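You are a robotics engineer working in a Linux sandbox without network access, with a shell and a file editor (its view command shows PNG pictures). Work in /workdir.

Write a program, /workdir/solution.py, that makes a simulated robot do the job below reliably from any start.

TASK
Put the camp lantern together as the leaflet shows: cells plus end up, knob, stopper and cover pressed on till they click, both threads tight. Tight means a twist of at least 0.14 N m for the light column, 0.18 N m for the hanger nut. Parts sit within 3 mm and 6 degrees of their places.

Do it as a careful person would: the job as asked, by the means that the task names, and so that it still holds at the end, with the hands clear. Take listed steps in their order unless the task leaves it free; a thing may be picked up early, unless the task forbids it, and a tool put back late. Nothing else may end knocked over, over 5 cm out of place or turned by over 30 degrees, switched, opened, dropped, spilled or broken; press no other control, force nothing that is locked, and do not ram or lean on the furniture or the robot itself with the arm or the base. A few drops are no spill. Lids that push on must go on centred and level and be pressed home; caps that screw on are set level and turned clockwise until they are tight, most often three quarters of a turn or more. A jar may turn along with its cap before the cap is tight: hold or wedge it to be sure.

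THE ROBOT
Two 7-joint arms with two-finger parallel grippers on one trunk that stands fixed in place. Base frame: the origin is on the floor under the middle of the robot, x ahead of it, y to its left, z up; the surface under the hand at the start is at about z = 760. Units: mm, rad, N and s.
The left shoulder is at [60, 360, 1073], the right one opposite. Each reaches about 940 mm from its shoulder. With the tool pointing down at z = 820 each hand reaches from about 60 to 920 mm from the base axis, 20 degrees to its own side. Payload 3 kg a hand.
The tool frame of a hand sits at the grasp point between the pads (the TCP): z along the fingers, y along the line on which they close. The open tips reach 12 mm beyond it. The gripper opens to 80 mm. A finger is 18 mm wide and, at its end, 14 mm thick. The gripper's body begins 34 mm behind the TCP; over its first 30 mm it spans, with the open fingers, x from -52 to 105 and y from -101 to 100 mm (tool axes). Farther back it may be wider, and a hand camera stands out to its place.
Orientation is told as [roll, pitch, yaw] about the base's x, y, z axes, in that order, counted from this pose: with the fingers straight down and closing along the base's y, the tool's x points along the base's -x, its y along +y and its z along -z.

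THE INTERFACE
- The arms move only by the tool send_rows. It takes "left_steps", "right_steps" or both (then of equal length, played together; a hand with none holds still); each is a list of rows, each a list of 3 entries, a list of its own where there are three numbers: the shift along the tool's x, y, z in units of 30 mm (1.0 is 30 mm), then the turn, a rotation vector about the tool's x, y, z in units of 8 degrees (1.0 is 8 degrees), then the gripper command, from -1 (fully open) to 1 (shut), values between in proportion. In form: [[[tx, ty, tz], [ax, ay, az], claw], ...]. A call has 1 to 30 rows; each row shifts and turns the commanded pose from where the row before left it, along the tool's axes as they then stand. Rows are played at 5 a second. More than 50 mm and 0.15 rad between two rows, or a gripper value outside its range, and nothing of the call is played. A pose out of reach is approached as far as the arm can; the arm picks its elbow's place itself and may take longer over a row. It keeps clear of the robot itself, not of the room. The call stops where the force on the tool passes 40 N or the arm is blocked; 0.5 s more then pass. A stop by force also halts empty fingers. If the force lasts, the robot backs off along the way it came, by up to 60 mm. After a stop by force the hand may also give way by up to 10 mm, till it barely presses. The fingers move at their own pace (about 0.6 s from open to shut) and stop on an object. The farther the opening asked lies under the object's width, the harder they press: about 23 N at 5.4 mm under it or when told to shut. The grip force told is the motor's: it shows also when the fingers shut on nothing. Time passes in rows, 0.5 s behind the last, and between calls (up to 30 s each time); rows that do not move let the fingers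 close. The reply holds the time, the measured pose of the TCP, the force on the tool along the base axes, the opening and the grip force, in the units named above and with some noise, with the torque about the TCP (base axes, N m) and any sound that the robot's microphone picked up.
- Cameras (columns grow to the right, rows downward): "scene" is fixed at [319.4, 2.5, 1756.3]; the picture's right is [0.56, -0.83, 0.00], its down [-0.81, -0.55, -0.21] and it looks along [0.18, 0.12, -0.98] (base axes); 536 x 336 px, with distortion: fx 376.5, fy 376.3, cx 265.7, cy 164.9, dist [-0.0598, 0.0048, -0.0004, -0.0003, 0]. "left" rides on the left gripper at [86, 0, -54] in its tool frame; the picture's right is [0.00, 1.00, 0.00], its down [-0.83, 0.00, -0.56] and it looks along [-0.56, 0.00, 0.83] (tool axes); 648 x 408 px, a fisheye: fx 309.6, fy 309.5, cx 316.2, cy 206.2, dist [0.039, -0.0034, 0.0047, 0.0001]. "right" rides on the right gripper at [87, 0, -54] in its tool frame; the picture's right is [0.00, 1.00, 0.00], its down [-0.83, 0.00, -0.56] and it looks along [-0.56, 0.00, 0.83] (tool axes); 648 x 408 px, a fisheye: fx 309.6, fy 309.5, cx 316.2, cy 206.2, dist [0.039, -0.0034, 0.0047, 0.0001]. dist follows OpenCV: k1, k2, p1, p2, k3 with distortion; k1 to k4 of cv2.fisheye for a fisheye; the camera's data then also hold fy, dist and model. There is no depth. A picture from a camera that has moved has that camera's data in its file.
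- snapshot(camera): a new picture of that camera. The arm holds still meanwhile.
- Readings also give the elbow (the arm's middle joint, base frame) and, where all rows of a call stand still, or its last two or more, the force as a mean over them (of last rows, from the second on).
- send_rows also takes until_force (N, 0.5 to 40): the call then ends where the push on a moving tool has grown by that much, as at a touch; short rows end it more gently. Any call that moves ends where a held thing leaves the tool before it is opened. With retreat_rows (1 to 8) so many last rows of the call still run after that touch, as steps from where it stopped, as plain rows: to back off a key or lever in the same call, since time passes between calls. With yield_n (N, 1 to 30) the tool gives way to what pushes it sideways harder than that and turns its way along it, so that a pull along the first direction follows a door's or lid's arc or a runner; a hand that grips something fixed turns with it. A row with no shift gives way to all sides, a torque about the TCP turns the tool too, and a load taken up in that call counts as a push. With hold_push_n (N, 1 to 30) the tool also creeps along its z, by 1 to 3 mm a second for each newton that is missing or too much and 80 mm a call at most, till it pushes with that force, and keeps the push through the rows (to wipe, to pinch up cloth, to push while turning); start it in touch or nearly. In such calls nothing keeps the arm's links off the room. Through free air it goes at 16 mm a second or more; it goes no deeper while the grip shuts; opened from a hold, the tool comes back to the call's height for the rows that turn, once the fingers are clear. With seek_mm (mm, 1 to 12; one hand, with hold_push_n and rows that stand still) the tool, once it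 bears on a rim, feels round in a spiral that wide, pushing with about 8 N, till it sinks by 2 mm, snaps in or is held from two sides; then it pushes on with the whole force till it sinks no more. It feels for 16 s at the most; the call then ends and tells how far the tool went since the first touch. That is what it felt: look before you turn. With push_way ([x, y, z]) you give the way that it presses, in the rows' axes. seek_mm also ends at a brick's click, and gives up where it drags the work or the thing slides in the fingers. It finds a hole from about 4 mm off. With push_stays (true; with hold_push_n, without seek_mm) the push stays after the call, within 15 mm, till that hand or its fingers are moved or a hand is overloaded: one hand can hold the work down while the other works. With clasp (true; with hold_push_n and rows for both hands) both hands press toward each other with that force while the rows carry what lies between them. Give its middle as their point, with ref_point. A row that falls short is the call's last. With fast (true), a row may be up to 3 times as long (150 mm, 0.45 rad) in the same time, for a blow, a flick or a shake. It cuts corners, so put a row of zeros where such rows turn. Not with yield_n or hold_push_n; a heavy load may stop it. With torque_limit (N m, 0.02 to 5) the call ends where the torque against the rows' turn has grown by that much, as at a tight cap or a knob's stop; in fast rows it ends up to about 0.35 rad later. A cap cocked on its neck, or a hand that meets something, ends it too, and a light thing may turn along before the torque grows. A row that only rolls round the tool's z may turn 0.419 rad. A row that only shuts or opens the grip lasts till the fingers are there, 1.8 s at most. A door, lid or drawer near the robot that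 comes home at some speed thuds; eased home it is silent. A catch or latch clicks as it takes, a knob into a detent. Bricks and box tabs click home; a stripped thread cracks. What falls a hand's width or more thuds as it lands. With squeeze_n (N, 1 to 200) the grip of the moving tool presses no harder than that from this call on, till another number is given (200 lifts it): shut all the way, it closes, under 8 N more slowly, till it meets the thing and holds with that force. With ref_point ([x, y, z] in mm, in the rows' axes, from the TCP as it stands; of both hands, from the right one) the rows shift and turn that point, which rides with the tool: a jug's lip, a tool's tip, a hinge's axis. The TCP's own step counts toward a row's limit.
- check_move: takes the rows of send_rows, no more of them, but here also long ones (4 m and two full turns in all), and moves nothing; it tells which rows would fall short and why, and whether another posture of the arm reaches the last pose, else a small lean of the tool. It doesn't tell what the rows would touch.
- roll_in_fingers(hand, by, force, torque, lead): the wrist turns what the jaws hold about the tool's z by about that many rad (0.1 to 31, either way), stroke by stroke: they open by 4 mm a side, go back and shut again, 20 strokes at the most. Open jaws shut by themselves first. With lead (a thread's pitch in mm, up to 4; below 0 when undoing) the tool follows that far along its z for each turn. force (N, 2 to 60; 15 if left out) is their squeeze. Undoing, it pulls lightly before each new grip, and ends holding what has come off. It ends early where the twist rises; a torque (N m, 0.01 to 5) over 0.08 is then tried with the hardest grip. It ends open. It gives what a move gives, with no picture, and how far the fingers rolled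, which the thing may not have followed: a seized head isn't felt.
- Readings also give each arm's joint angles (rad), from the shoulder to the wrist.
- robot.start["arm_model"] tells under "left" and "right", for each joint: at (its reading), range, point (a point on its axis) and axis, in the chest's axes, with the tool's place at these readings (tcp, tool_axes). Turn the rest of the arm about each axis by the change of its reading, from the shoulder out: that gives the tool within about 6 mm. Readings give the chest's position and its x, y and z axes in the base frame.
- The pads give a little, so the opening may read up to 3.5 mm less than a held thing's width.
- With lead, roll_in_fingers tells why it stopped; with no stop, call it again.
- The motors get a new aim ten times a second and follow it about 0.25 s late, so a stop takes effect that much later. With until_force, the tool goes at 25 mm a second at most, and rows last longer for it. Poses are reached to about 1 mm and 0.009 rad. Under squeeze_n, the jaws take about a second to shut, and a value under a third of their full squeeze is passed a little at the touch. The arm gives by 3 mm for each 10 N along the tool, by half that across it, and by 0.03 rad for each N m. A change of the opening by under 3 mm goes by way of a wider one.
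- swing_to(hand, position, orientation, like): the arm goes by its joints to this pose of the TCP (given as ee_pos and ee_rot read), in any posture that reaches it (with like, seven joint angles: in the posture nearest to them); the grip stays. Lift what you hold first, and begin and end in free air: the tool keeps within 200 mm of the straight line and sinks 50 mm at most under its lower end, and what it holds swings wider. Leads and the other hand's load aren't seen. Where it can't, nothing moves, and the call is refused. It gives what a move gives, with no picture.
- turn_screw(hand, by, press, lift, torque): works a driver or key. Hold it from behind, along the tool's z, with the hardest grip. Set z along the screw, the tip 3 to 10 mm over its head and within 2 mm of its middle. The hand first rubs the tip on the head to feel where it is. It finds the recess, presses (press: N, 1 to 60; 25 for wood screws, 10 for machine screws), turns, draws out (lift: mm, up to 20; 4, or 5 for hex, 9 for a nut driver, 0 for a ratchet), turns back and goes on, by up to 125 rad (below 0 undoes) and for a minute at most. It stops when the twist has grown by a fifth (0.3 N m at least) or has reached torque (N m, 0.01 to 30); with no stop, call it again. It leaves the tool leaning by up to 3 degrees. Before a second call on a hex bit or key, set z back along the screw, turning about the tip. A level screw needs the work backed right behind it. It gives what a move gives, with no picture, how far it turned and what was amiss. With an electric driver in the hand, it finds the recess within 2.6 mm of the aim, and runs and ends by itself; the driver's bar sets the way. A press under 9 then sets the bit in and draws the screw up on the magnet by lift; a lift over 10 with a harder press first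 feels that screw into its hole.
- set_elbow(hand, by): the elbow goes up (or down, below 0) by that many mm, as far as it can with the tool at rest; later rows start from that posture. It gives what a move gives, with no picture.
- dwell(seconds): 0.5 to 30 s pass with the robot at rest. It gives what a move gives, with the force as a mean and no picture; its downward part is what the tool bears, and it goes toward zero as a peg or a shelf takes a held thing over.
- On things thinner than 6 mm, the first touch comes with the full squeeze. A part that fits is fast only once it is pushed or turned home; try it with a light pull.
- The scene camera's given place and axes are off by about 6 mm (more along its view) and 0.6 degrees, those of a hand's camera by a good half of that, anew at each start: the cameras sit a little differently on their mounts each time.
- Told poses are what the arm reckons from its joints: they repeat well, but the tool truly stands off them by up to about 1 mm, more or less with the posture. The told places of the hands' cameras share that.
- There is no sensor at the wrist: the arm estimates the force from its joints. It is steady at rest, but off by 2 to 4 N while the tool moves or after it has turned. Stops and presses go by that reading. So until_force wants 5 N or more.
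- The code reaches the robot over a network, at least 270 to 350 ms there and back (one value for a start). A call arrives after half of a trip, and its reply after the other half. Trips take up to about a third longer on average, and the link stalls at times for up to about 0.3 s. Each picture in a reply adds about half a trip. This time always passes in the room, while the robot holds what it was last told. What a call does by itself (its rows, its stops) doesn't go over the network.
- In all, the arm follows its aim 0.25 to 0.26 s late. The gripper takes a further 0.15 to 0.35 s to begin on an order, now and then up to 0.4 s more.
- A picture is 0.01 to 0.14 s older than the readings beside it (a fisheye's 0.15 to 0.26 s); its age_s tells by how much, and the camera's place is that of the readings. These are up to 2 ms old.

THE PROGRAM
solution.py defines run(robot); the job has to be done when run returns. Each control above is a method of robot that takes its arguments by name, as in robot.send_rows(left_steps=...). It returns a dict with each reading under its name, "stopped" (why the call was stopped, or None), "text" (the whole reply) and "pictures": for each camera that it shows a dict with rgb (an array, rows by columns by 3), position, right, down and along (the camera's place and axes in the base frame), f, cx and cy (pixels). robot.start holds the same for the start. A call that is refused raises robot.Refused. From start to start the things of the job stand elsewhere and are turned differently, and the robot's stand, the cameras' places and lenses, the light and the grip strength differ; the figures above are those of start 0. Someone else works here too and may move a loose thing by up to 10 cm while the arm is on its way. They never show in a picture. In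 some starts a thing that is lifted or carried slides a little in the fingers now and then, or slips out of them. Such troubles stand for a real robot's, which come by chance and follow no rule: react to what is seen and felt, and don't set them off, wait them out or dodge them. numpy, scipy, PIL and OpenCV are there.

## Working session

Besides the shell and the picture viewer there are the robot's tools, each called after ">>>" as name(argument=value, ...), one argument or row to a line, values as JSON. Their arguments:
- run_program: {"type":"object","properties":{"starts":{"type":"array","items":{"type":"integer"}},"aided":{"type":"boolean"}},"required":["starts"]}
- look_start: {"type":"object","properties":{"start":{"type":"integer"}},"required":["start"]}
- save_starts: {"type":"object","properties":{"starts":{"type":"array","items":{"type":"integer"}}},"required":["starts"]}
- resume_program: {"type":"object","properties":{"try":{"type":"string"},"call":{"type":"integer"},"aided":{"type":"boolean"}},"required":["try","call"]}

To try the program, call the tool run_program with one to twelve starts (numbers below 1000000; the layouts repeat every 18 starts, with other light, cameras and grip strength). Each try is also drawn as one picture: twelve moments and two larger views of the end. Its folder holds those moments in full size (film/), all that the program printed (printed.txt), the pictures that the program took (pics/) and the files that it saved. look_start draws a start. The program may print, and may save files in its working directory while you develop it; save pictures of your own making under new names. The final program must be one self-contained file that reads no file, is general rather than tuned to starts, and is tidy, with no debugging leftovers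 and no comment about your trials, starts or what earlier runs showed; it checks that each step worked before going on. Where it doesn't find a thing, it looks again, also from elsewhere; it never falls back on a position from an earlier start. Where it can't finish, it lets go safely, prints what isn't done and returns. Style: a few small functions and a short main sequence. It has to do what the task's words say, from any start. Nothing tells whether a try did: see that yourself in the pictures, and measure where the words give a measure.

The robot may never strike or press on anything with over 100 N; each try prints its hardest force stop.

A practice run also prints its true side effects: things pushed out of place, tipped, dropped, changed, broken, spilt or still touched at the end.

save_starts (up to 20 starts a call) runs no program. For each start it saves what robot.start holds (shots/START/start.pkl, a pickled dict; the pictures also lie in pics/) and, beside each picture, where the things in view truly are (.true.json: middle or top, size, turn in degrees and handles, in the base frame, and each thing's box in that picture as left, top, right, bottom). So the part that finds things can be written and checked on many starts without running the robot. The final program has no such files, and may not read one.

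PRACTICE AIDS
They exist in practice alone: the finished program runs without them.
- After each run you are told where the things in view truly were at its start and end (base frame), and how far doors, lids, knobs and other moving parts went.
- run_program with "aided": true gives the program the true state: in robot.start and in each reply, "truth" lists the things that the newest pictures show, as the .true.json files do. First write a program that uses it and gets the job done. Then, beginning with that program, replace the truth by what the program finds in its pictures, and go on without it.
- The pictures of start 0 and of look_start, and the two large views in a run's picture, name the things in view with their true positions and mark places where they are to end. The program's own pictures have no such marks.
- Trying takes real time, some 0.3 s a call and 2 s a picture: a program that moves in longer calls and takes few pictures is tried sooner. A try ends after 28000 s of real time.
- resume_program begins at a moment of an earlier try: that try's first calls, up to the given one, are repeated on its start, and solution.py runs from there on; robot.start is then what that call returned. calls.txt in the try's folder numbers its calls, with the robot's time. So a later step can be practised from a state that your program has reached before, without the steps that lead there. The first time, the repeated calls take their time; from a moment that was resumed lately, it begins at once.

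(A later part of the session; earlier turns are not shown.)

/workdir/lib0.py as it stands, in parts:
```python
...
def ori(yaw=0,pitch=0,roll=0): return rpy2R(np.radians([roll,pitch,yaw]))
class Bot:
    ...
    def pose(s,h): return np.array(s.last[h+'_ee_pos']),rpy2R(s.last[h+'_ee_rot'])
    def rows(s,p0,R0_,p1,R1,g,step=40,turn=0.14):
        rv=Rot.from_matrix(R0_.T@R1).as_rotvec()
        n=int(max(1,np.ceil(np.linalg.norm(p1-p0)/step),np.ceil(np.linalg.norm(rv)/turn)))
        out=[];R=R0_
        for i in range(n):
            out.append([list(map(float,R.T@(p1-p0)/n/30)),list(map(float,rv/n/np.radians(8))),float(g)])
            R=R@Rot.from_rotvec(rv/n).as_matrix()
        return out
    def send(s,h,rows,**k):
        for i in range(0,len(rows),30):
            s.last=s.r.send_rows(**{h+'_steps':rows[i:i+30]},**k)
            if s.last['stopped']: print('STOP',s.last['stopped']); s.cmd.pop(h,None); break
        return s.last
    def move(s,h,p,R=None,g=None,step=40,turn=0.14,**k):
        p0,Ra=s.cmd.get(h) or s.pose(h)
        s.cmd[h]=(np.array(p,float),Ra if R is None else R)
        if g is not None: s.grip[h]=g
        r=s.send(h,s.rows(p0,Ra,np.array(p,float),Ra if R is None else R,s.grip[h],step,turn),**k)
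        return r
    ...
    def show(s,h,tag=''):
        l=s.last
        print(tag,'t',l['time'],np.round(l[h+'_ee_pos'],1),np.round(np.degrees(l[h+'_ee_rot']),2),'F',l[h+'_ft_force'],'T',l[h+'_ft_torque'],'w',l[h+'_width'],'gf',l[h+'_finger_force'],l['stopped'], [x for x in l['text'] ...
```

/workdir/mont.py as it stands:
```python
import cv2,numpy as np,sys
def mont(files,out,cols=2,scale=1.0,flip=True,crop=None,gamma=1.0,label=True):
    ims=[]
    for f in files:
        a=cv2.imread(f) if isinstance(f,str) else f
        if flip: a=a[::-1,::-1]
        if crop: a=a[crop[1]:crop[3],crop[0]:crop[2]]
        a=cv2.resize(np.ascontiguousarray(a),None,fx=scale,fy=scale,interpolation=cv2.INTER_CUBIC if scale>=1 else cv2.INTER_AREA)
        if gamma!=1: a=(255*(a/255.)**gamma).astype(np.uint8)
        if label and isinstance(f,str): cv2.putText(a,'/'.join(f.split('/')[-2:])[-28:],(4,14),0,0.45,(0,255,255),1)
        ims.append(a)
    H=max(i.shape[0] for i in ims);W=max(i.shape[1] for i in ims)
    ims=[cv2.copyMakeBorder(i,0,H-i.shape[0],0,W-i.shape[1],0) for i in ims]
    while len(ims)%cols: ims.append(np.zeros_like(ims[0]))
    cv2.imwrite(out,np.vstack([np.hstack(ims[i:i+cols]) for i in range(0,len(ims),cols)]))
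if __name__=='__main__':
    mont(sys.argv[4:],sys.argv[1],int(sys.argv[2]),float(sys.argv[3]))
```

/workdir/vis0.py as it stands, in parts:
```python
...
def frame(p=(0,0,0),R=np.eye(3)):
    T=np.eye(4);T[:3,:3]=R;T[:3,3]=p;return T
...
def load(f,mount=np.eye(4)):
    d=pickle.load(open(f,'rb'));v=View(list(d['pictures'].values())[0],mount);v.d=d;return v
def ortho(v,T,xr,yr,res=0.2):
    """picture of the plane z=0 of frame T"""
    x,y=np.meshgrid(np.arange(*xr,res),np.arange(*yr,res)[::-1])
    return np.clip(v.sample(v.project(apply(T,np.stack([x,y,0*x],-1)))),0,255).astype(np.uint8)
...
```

View /workdir/v/a.png

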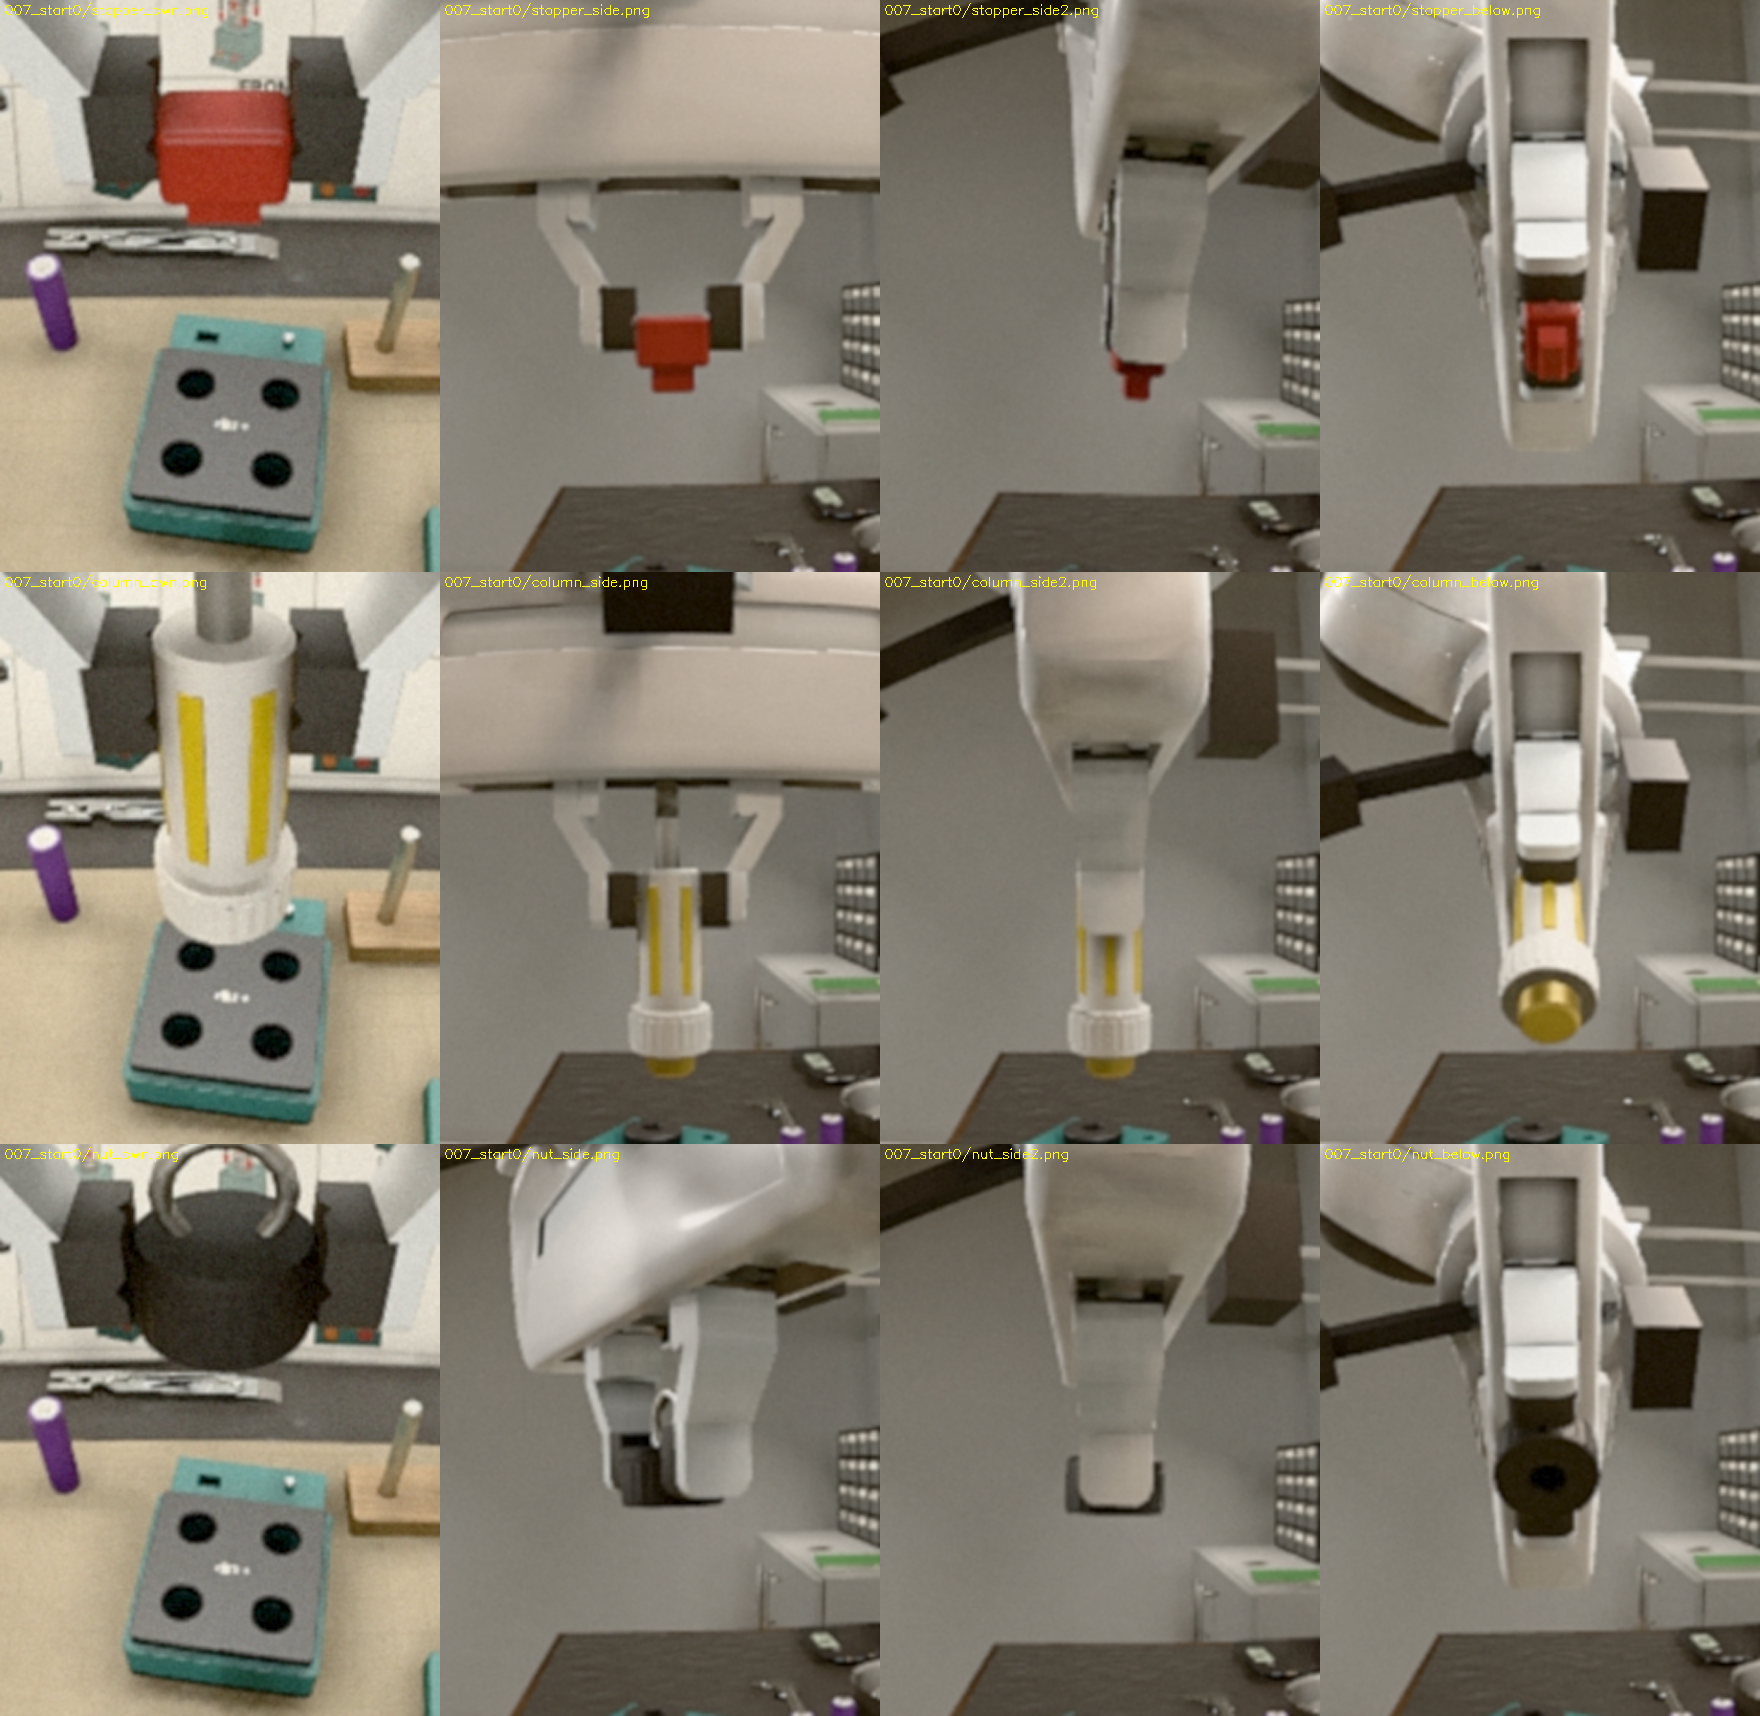

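View /workdir/v/b.png

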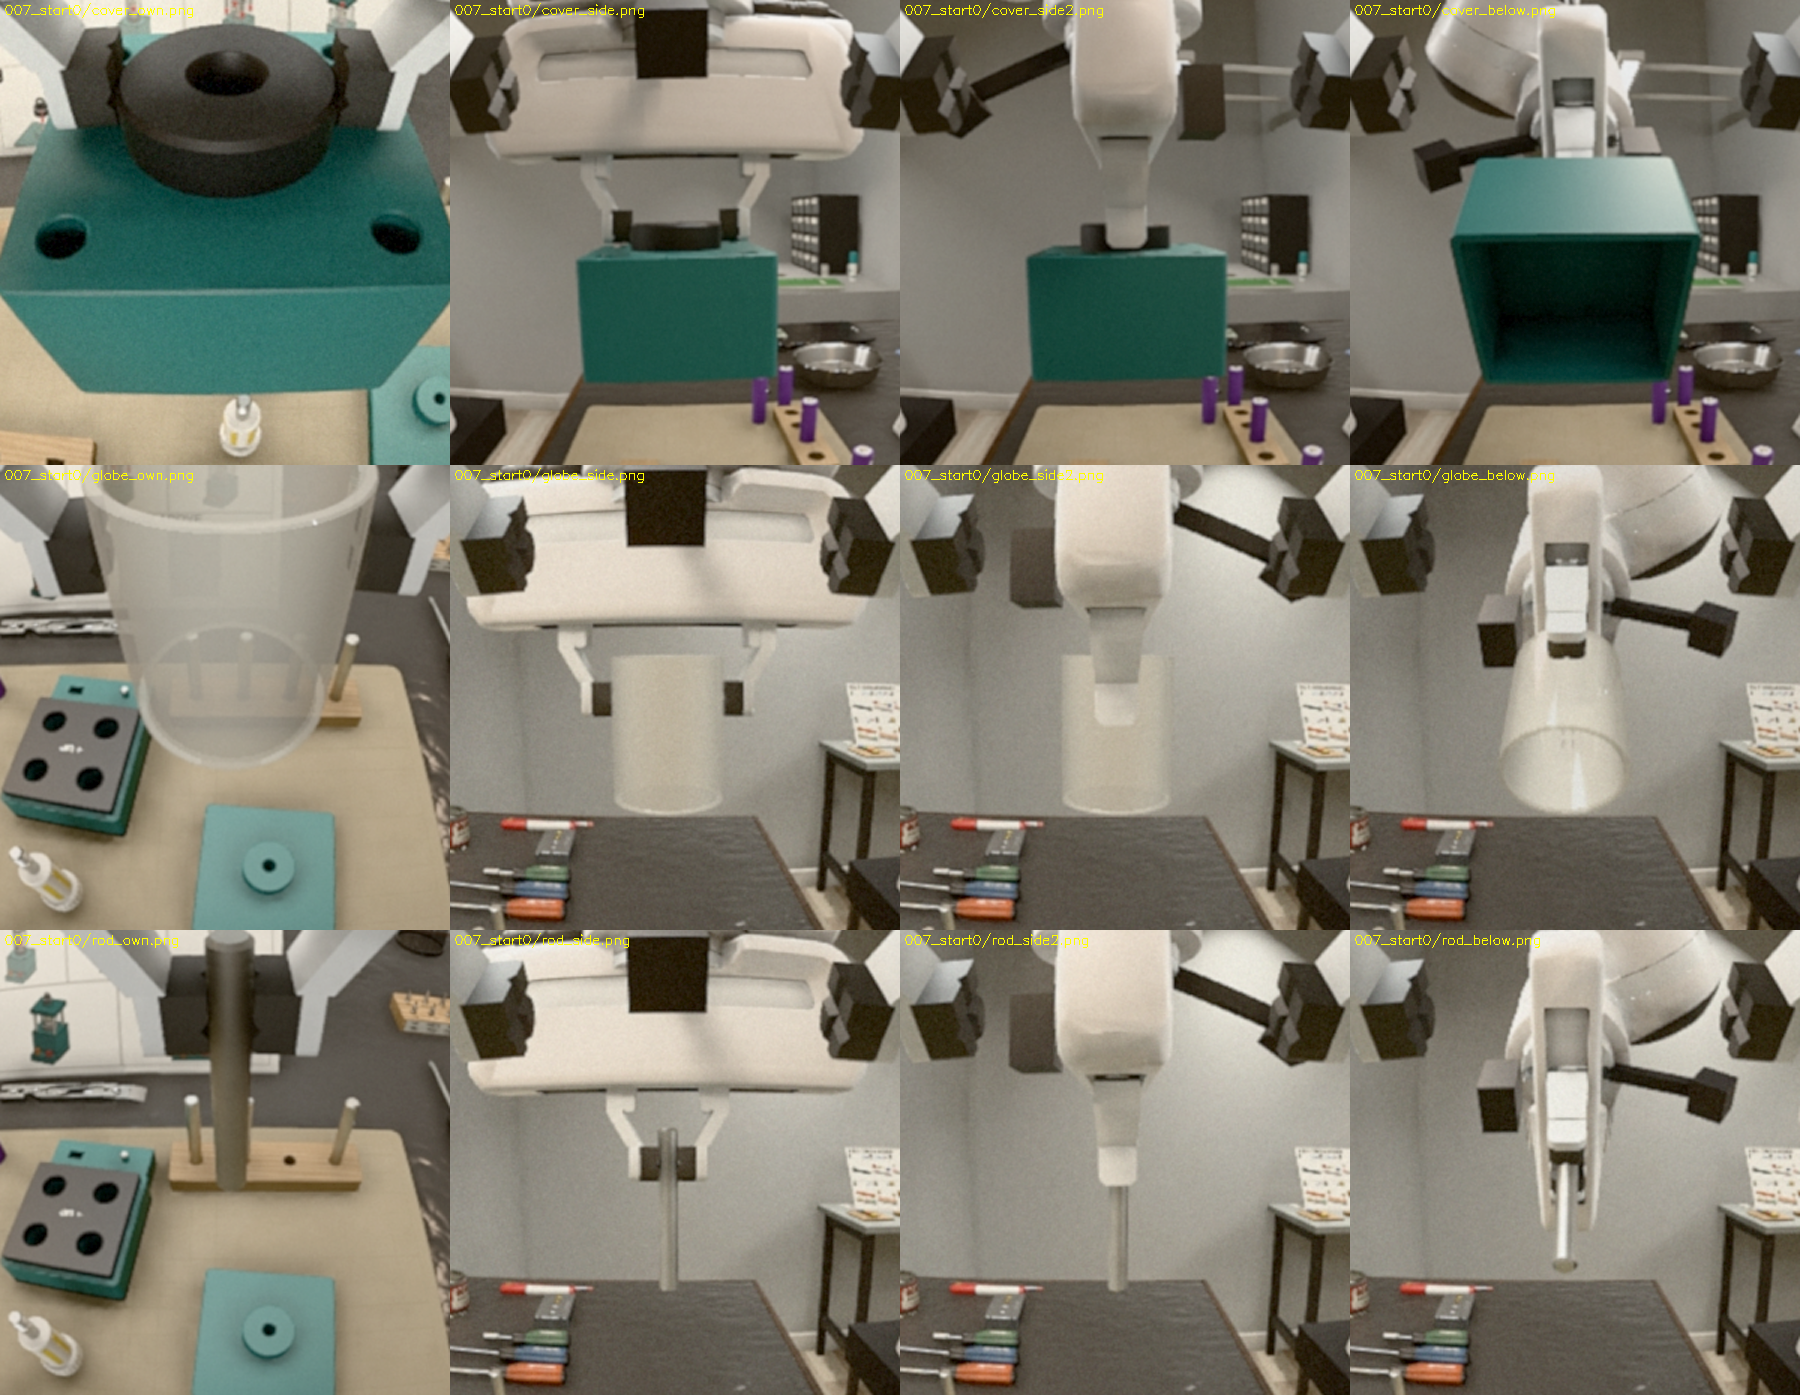

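View /workdir/v/c.png

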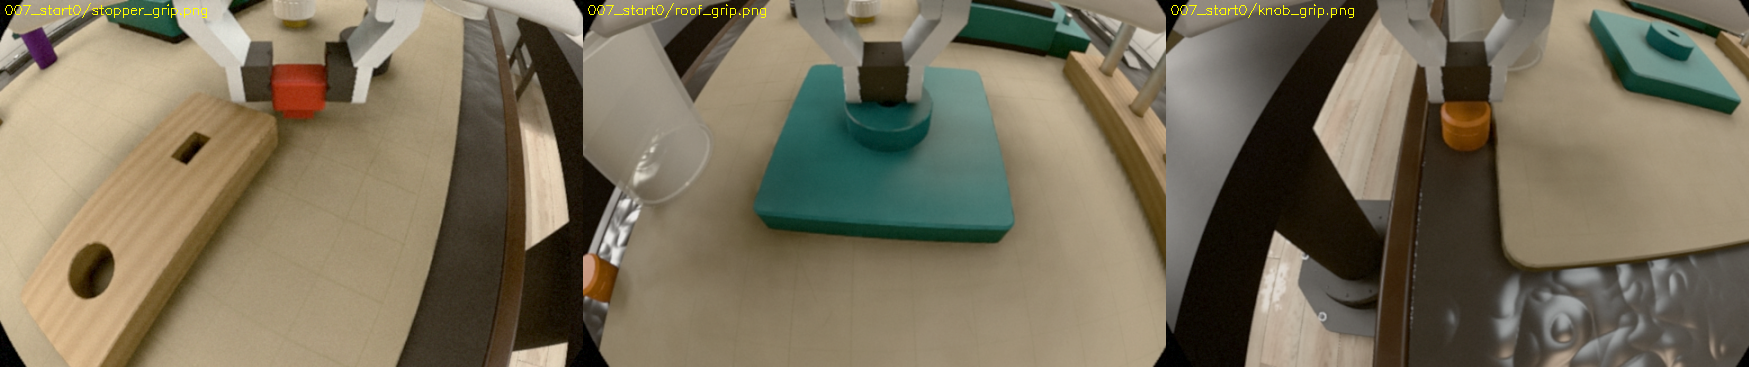

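```bash
cd /workdir; cat > m3.py <<'EOF'
from vis0 import *
from mont import mont
from lib0 import rpy2R
d='runs/007_start0/'
def grid(im,xr,yr,res,st=10):
    im=(255*(im[...,::-1]/255.)**.7).astype(np.uint8).copy()
    for x in range(int(np.ceil(xr[0]/st)*st),int(xr[1]),st):
        for y in range(int(np.ceil(yr[0]/st)*st),int(yr[1]),st):
            cv2.circle(im,(int((x-xr[0])/res),int((yr[1]-y)/res)-1),1,(0,0,255) if x and y else (255,0,0),-1)
    return im
ims=[]
for n,h,xr,yr,res in [('stopper_side','left',(-45,45),(-30,45),.125),('stopper_side2','left',(-15,15),(-30,45),.125),('column_side','left',(-20,20),(-70,45),.19),('nut_side2','left',(-20,20),(-30,45),.125)]:
    v=load(d+n+'.pkl');p=np.array(v.d[h+'_ee_pos'])
    T=frame(p,np.array([[1,0,0],[0,0,1],[0,-1,0]]).T)
    ims.append(grid(ortho(v,T,xr,yr,res),xr,yr,res)[:600])
a=np.hstack(ims)
ims=[]
d='runs/006_start4/'
for n,xr in [('hand0',(-115,70)),('hand90',(-115,115))]:
    v=load(d+n+'.pkl');p=np.array(v.d['left_ee_pos']);yr=(-20,170);res=.3
    T=frame(p,np.array([[1,0,0],[0,0,1],[0,-1,0]]).T)
    ims.append(grid(ortho(v,T,xr,yr,res),xr,yr,res))
mont([a,np.hstack(ims)],'v/a.png',1,1,flip=False)
EOF
python3 m3.py
```

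```text
(no output)
```

View /workdir/v/a.png

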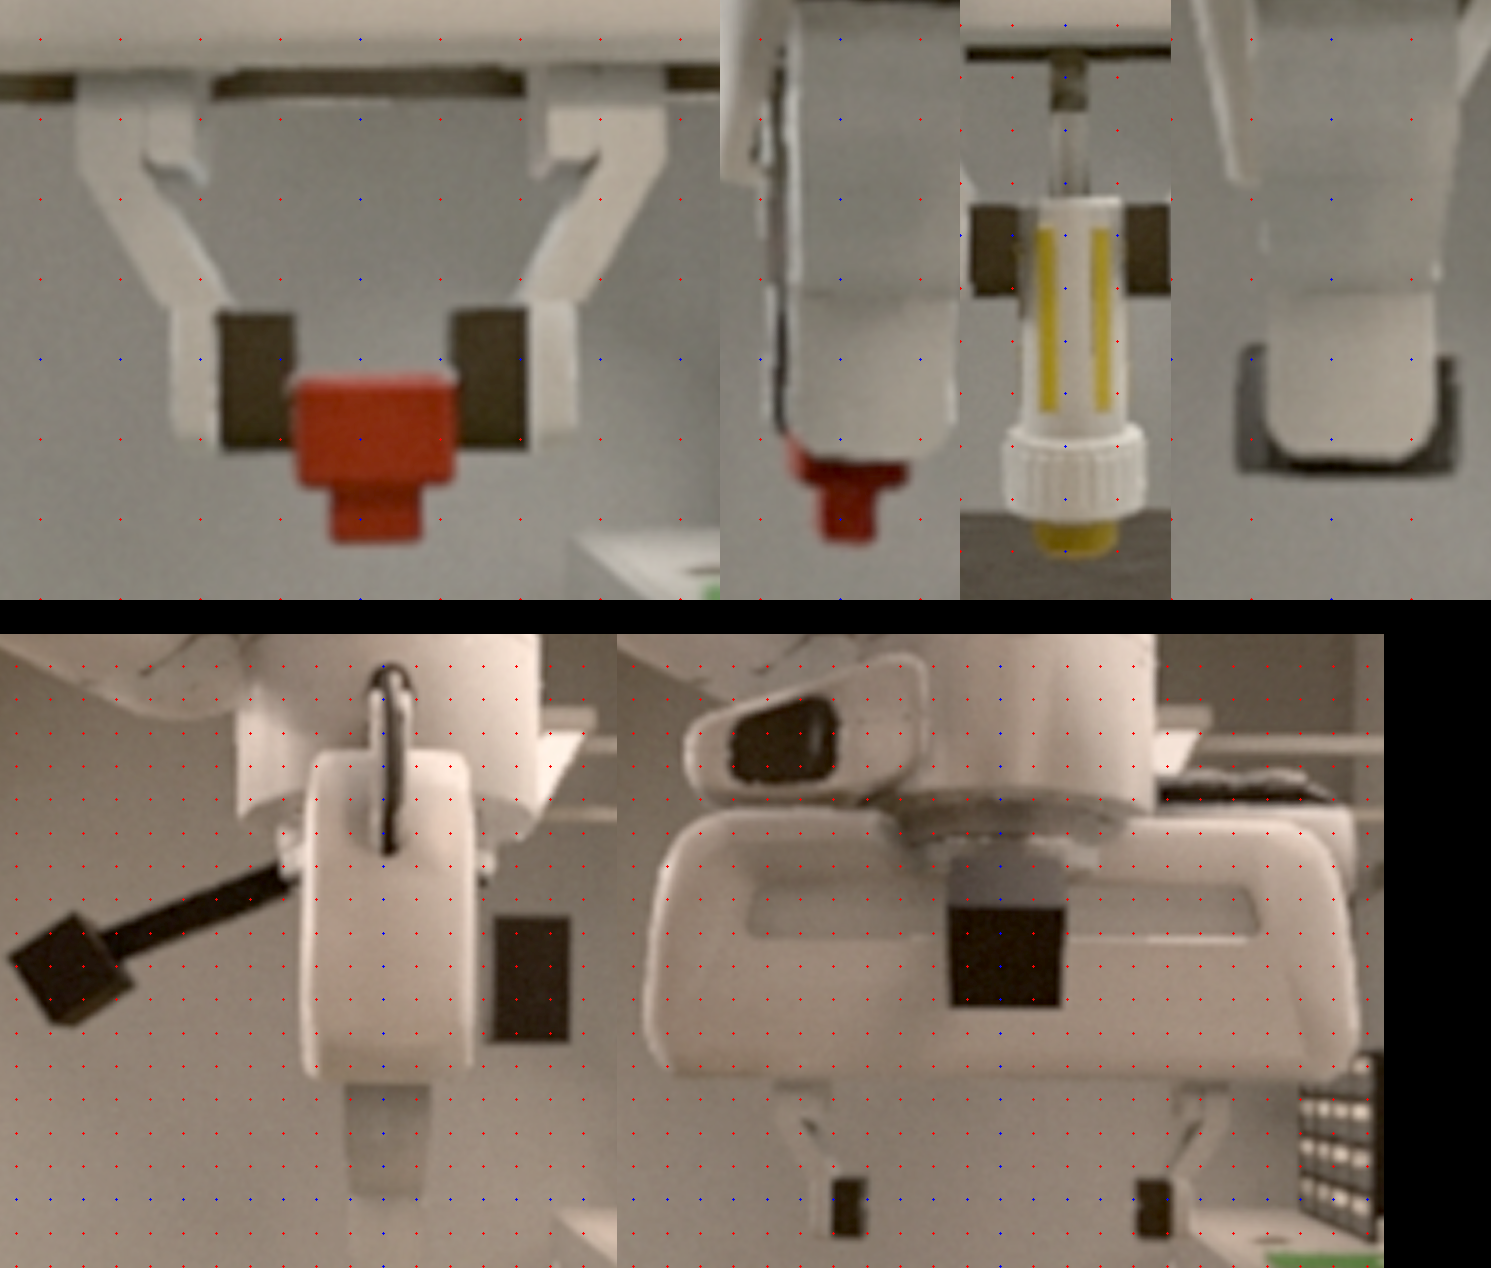

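```bash
cd /workdir
python3 - <<'EOF'
s=open('lib0.py').read()
s=s.replace("s.cmd.pop(h,None); break","s.cmd[h]=s.pose(h); break")
open('lib0.py','w').write(s)
EOF
cat > solution.py <<'EOF'
import sys; sys.path.insert(0,'/workdir')
from lib0 import *
np.set_printoptions(suppress=True,precision=2,linewidth=200)
def run(robot):
    b=Bot(robot);h='right'
    def base(tag):
        t=[t for t in robot.snapshot(camera='scene')['truth'] if t['name']=='lantern base'];print(tag,t)
    b.move('left',[400,400,1080],ori())
    c=np.array([711,44.7,804.])
    base('start')
    b.move(h,c+[0,0,120],ori(90),g=1-40/40); b.move(h,c+[0,0,16]); b.show(h)
    r=b.send(h,[[[0,0,0],[0,0,0],0]]*8,hold_push_n=10); print(r['text']);b.cmd[h]=b.pose(h)
    for k in range(3):
        r=b.send(h,b.rows(np.zeros(3),ori(90),np.array([0,12.,0]),ori(90),0,step=3),hold_push_n=10); b.show(h,'drag');base('drag')
    b.cmd[h]=b.pose(h)
    r=b.send(h,b.rows(np.zeros(3),ori(90),np.zeros(3),ori(70),0,turn=.04),hold_push_n=10); b.show(h,'turn');base('turn')
    b.cmd[h]=b.pose(h)
    b.move(h,b.pose(h)[0]+[0,0,100])
    t=[t for t in robot.snapshot(camera='scene')['truth'] if t['name']=='lantern base'][0]
    y=t['yaw'];u=np.array([np.cos(np.radians(y)),np.sin(np.radians(y)),0]);v=np.array([-u[1],u[0],0])
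    c=np.array(t['centre'])+v*16;c[2]=800
    b.move(h,c-v*0+u*62+[0,0,100],ori(y),g=1-30/40);b.move(h,c+u*62+[0,0,0],step=10)
    for k in range(6):
        b.move(h,c+u*(62-10*k-10),step=3);b.show(h,'push');base('push')
    b.move(h,b.pose(h)[0]+u*10);b.move(h,b.pose(h)[0]+[0,0,100])
EOF
sed -i 's/c=np.array(\[711,44.7,804.\])/c=np.array([652,0,804.])/' solution.py
```

```text
(no output)
```

>>> run_program(
  starts=[16],
  aided=true,
)

```text
start 16: the program ran to its end; ended at 46 s after 31 calls; force stops 1, the hardest at 40 N; side effects: none; picture: runs/008_start16/film.png
truly, at the start (base frame, mm): lantern base middle [636.0, 0.0, 785.0], turned -90.0 degrees; purple cell middle [692.0, 247.0, 799.0], turned -90.0 degrees; purple cell middle [692.0, 209.0, 799.0], turned -90.0 degrees; purple cell middle [692.0, 171.0, 799.0], turned -90.0 degrees; purple cell middle [639.0, 90.0, 799.0], turned -50.0 degrees; frosted globe middle [545.0, -107.0, 803.0], turned -172.0 degrees; guard rod middle [692.0, -133.0, 808.0], turned -90.0 degrees; guard rod middle [692.0, -171.0, 808.0], turned -90.0 degrees; guard rod middle [692.0, -209.0, 808.0], turned -90.0 degrees; guard rod middle [692.0, -247.0, 808.0], turned -90.0 degrees; lantern roof middle [587.0, -225.0, 778.0], turned -90.0 degrees; dimmer knob middle [596.0, 138.0, 774.0], turned 6.0 degrees; port stopper middle [414.0, -210.0, 770.0], turned 20.0 degrees; battery cover middle [562.0, 325.0, 802.0], turned -36.0 degrees; light column middle [407.0, 58.0, 807.0], turned 97.0 degrees; hanger nut middle [582.0, -304.0, 783.0], turned 118.0 degrees
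truly, at the end (base frame, mm): lantern base middle [636.0, 52.0, 785.0], turned -90.0 degrees; purple cell middle [692.0, 247.0, 799.0], turned -90.0 degrees; purple cell middle [692.0, 209.0, 799.0], turned -90.0 degrees; purple cell middle [692.0, 171.0, 799.0], turned -90.0 degrees; purple cell middle [639.0, 107.0, 799.0], turned -56.0 degrees; frosted globe middle [545.0, -107.0, 803.0], turned -172.0 degrees; guard rod middle [692.0, -133.0, 808.0], turned -90.0 degrees; guard rod middle [692.0, -171.0, 808.0], turned -90.0 degrees; guard rod middle [692.0, -209.0, 808.0], turned -90.0 degrees; guard rod middle [692.0, -247.0, 808.0], turned -90.0 degrees; lantern roof middle [587.0, -225.0, 778.0], turned -90.0 degrees; dimmer knob middle [596.0, 138.0, 774.0], turned 6.0 degrees; port stopper middle [414.0, -210.0, 770.0], turned 20.0 degrees; battery cover middle [562.0, 325.0, 802.0], turned -36.0 degrees; light column middle [407.0, 58.0, 807.0], turned 97.0 degrees; hanger nut middle [582.0, -304.0, 783.0], turned 118.0 degrees
], 'yaw': -90.0, 'tilt': 0, 'foot_top_z': [766.0, 804.0]}]
STOP stopped in row 4 (right hand): the force on the tool passed its limit at 40 N (the readings are from after the stop); the commanded pose is now the measured one
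drag t 16.2 [652.5  31.5 816.1] [ 0.   0.  89.9] F [-3.5, -1.7, 3.5] T [-0.09, -0.49, 0.1] w 39.9 gf 0.3 stopped in row 4 (right hand): the force on the tool passed its limit at 40 N (the readings are from after the stop); the commanded pose is now the measured one []
drag [{'name': 'lantern base', 'centre': [636.0, 0.0, 785.0], 'size': [92.0, 124.0, 38.0], 'yaw': -90.0, 'tilt': 0, 'foot_top_z': [766.0, 804.0]}]
turn t 19.4 [653.1  31.3 816.4] [ 0.    0.   69.79] F [-1.8, -2.7, 9.3] T [-0.2, -0.15, 0.0] w 39.9 gf 0.1 None []
turn [{'name': 'lantern base', 'centre': [636.0, 0.0, 785.0], 'size': [92.0, 124.0, 38.0], 'yaw': -90.0, 'tilt': 0, 'foot_top_z': [766.0, 804.0]}]
push t 31.6 [652.3 -54.4 796.3] [  0.    -0.11 -89.9 ] F [0.8, -2.7, 1.2] T [0.03, 0.36, -0.18] w 30.0 gf 0.1 None []
push [{'name': 'lantern base', 'centre': [636.0, 1.0, 785.0], 'size': [92.0, 124.0, 38.0], 'yaw': -90.0, 'tilt': 0, 'foot_top_z': [766.0, 804.0]}]
push t 33.8 [652.4 -43.  797.5] [  0.    -0.11 -89.9 ] F [0.4, -5.5, -0.2] T [0.18, 0.25, -0.05] w 30.0 gf 0.5 None []
push [{'name': 'lantern base', 'centre': [636.0, 12.0, 785.0], 'size': [92.0, 124.0, 38.0], 'yaw': -90.0, 'tilt': 0, 'foot_top_z': [766.0, 804.0]}]
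push t 36.0 [652.  -33.8 797. ] [  0.    -0.11 -89.9 ] F [1.6, -3.9, 2.0] T [0.05, 0.42, -0.03] w 30.0 gf 0.1 None []
push [{'name': 'lantern base', 'centre': [636.0, 22.0, 785.0], 'size': [92.0, 124.0, 38.0], 'yaw': -90.0, 'tilt': 0, 'foot_top_z': [766.0, 804.0]}]
push t 38.2 [652.4 -23.3 796.6] [  0.    -0.11 -89.9 ] F [2.3, -3.1, 0.0] T [0.03, 0.58, -0.15] w 30.0 gf 0.0 None []
push [{'name': 'lantern base', 'centre': [636.0, 32.0, 785.0], 'size': [92.0, 124.0, 38.0], 'yaw': -90.0, 'tilt': 0, 'foot_top_z': [766.0, 804.0]}]
push t 40.5 [651.8 -12.7 797. ] [  0.    -0.11 -89.78] F [1.6, -7.0, 2.2] T [-0.25, 0.61, -0.05] w 30.0 gf 0.0 None []
push [{'name': 'lantern base', 'centre': [636.0, 42.0, 785.0], 'size': [92.0, 124.0, 38.0], 'yaw': -90.0, 'tilt': 0, 'foot_top_z': [766.0, 804.0]}]
push t 42.7 [651.9  -3.  796.3] [  0.    -0.11 -89.78] F [-0.3, -4.9, 2.4] T [0.1, 0.31, -0.08] w 30.0 gf 0.7 None []
push [{'name': 'lantern base', 'centre': [636.0, 52.0, 785.0], 'size': [92.0, 124.0, 38.0], 'yaw': -90.0, 'tilt': 0, 'foot_top_z': [766.0, 804.0]}]
```

```bash
cd /workdir; cat runs/008*/printed.txt | grep -v "^left\|^chest" | sed "s/'size': \[92.0, 124.0, 38.0\], //; s/'name': 'lantern base', //; s/, 'foot_top.*//"
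```

```text
start [{'centre': [636.0, 0.0, 785.0], 'yaw': -90.0, 'tilt': 0
 t 7.6 [651.8   0.5 821.6] [ 0.11 -0.17 90.01] F [-3.7, -0.5, 1.9] T [-0.14, -0.47, 0.0] w 39.9 gf 0.0 None []
time: 10.1
right_ee_pos: [652.3, 0.6, 816.2]
right_ee_rot: [0.0, -0.001, 1.569]
right_ft_force: [-6.7, -2.5, 9.9]
right_mean force: [-5.66, -1.89, 7.65]
right_ft_torque: [-0.39, -0.44, 0.08]
right_width: 40.1
right_finger_force: 0.7
right_joint angles: [0.319, 0.794, 0.265, 1.597, -0.267, 0.787, -0.871]
right_elbow: [319.9, -251.2, 1237.9]
right joints allow a turn about the tool's z of: [3.491, -3.142]
drag t 11.7 [654.3   8.7 816.4] [-0.11  0.   89.78] F [-3.6, -7.1, 10.7] T [-0.25, -0.33, 0.27] w 39.9 gf 0.1 None []
drag [{'centre': [636.0, 0.0, 785.0], 'yaw': -90.0, 'tilt': 0
drag t 13.9 [652.8  22.4 816.6] [ 0.   0.  89.9] F [-8.0, -11.5, 18.5] T [-0.52, -1.14, -0.07] w 39.9 gf 0.1 None []
drag [{'centre': [636.0, 0.0, 785.0], 'yaw': -90.0, 'tilt': 0
STOP stopped in row 4 (right hand): the force on the tool passed its limit at 40 N (the readings are from after the stop); the commanded pose is now the measured one
drag t 16.2 [652.5  31.5 816.1] [ 0.   0.  89.9] F [-3.5, -1.7, 3.5] T [-0.09, -0.49, 0.1] w 39.9 gf 0.3 stopped in row 4 (right hand): the force on the tool passed its limit at 40 N (the readings are from after the stop); the commanded pose is now the measured one []
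drag [{'centre': [636.0, 0.0, 785.0], 'yaw': -90.0, 'tilt': 0
turn t 19.4 [653.1  31.3 816.4] [ 0.    0.   69.79] F [-1.8, -2.7, 9.3] T [-0.2, -0.15, 0.0] w 39.9 gf 0.1 None []
turn [{'centre': [636.0, 0.0, 785.0], 'yaw': -90.0, 'tilt': 0
push t 31.6 [652.3 -54.4 796.3] [  0.    -0.11 -89.9 ] F [0.8, -2.7, 1.2] T [0.03, 0.36, -0.18] w 30.0 gf 0.1 None []
push [{'centre': [636.0, 1.0, 785.0], 'yaw': -90.0, 'tilt': 0
push t 33.8 [652.4 -43.  797.5] [  0.    -0.11 -89.9 ] F [0.4, -5.5, -0.2] T [0.18, 0.25, -0.05] w 30.0 gf 0.5 None []
push [{'centre': [636.0, 12.0, 785.0], 'yaw': -90.0, 'tilt': 0
push t 36.0 [652.  -33.8 797. ] [  0.    -0.11 -89.9 ] F [1.6, -3.9, 2.0] T [0.05, 0.42, -0.03] w 30.0 gf 0.1 None []
push [{'centre': [636.0, 22.0, 785.0], 'yaw': -90.0, 'tilt': 0
push t 38.2 [652.4 -23.3 796.6] [  0.    -0.11 -89.9 ] F [2.3, -3.1, 0.0] T [0.03, 0.58, -0.15] w 30.0 gf 0.0 None []
push [{'centre': [636.0, 32.0, 785.0], 'yaw': -90.0, 'tilt': 0
push t 40.5 [651.8 -12.7 797. ] [  0.    -0.11 -89.78] F [1.6, -7.0, 2.2] T [-0.25, 0.61, -0.05] w 30.0 gf 0.0 None []
push [{'centre': [636.0, 42.0, 785.0], 'yaw': -90.0, 'tilt': 0
push t 42.7 [651.9  -3.  796.3] [  0.    -0.11 -89.78] F [-0.3, -4.9, 2.4] T [0.1, 0.31, -0.08] w 30.0 gf 0.7 None []
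push [{'centre': [636.0, 52.0, 785.0], 'yaw': -90.0, 'tilt': 0
```

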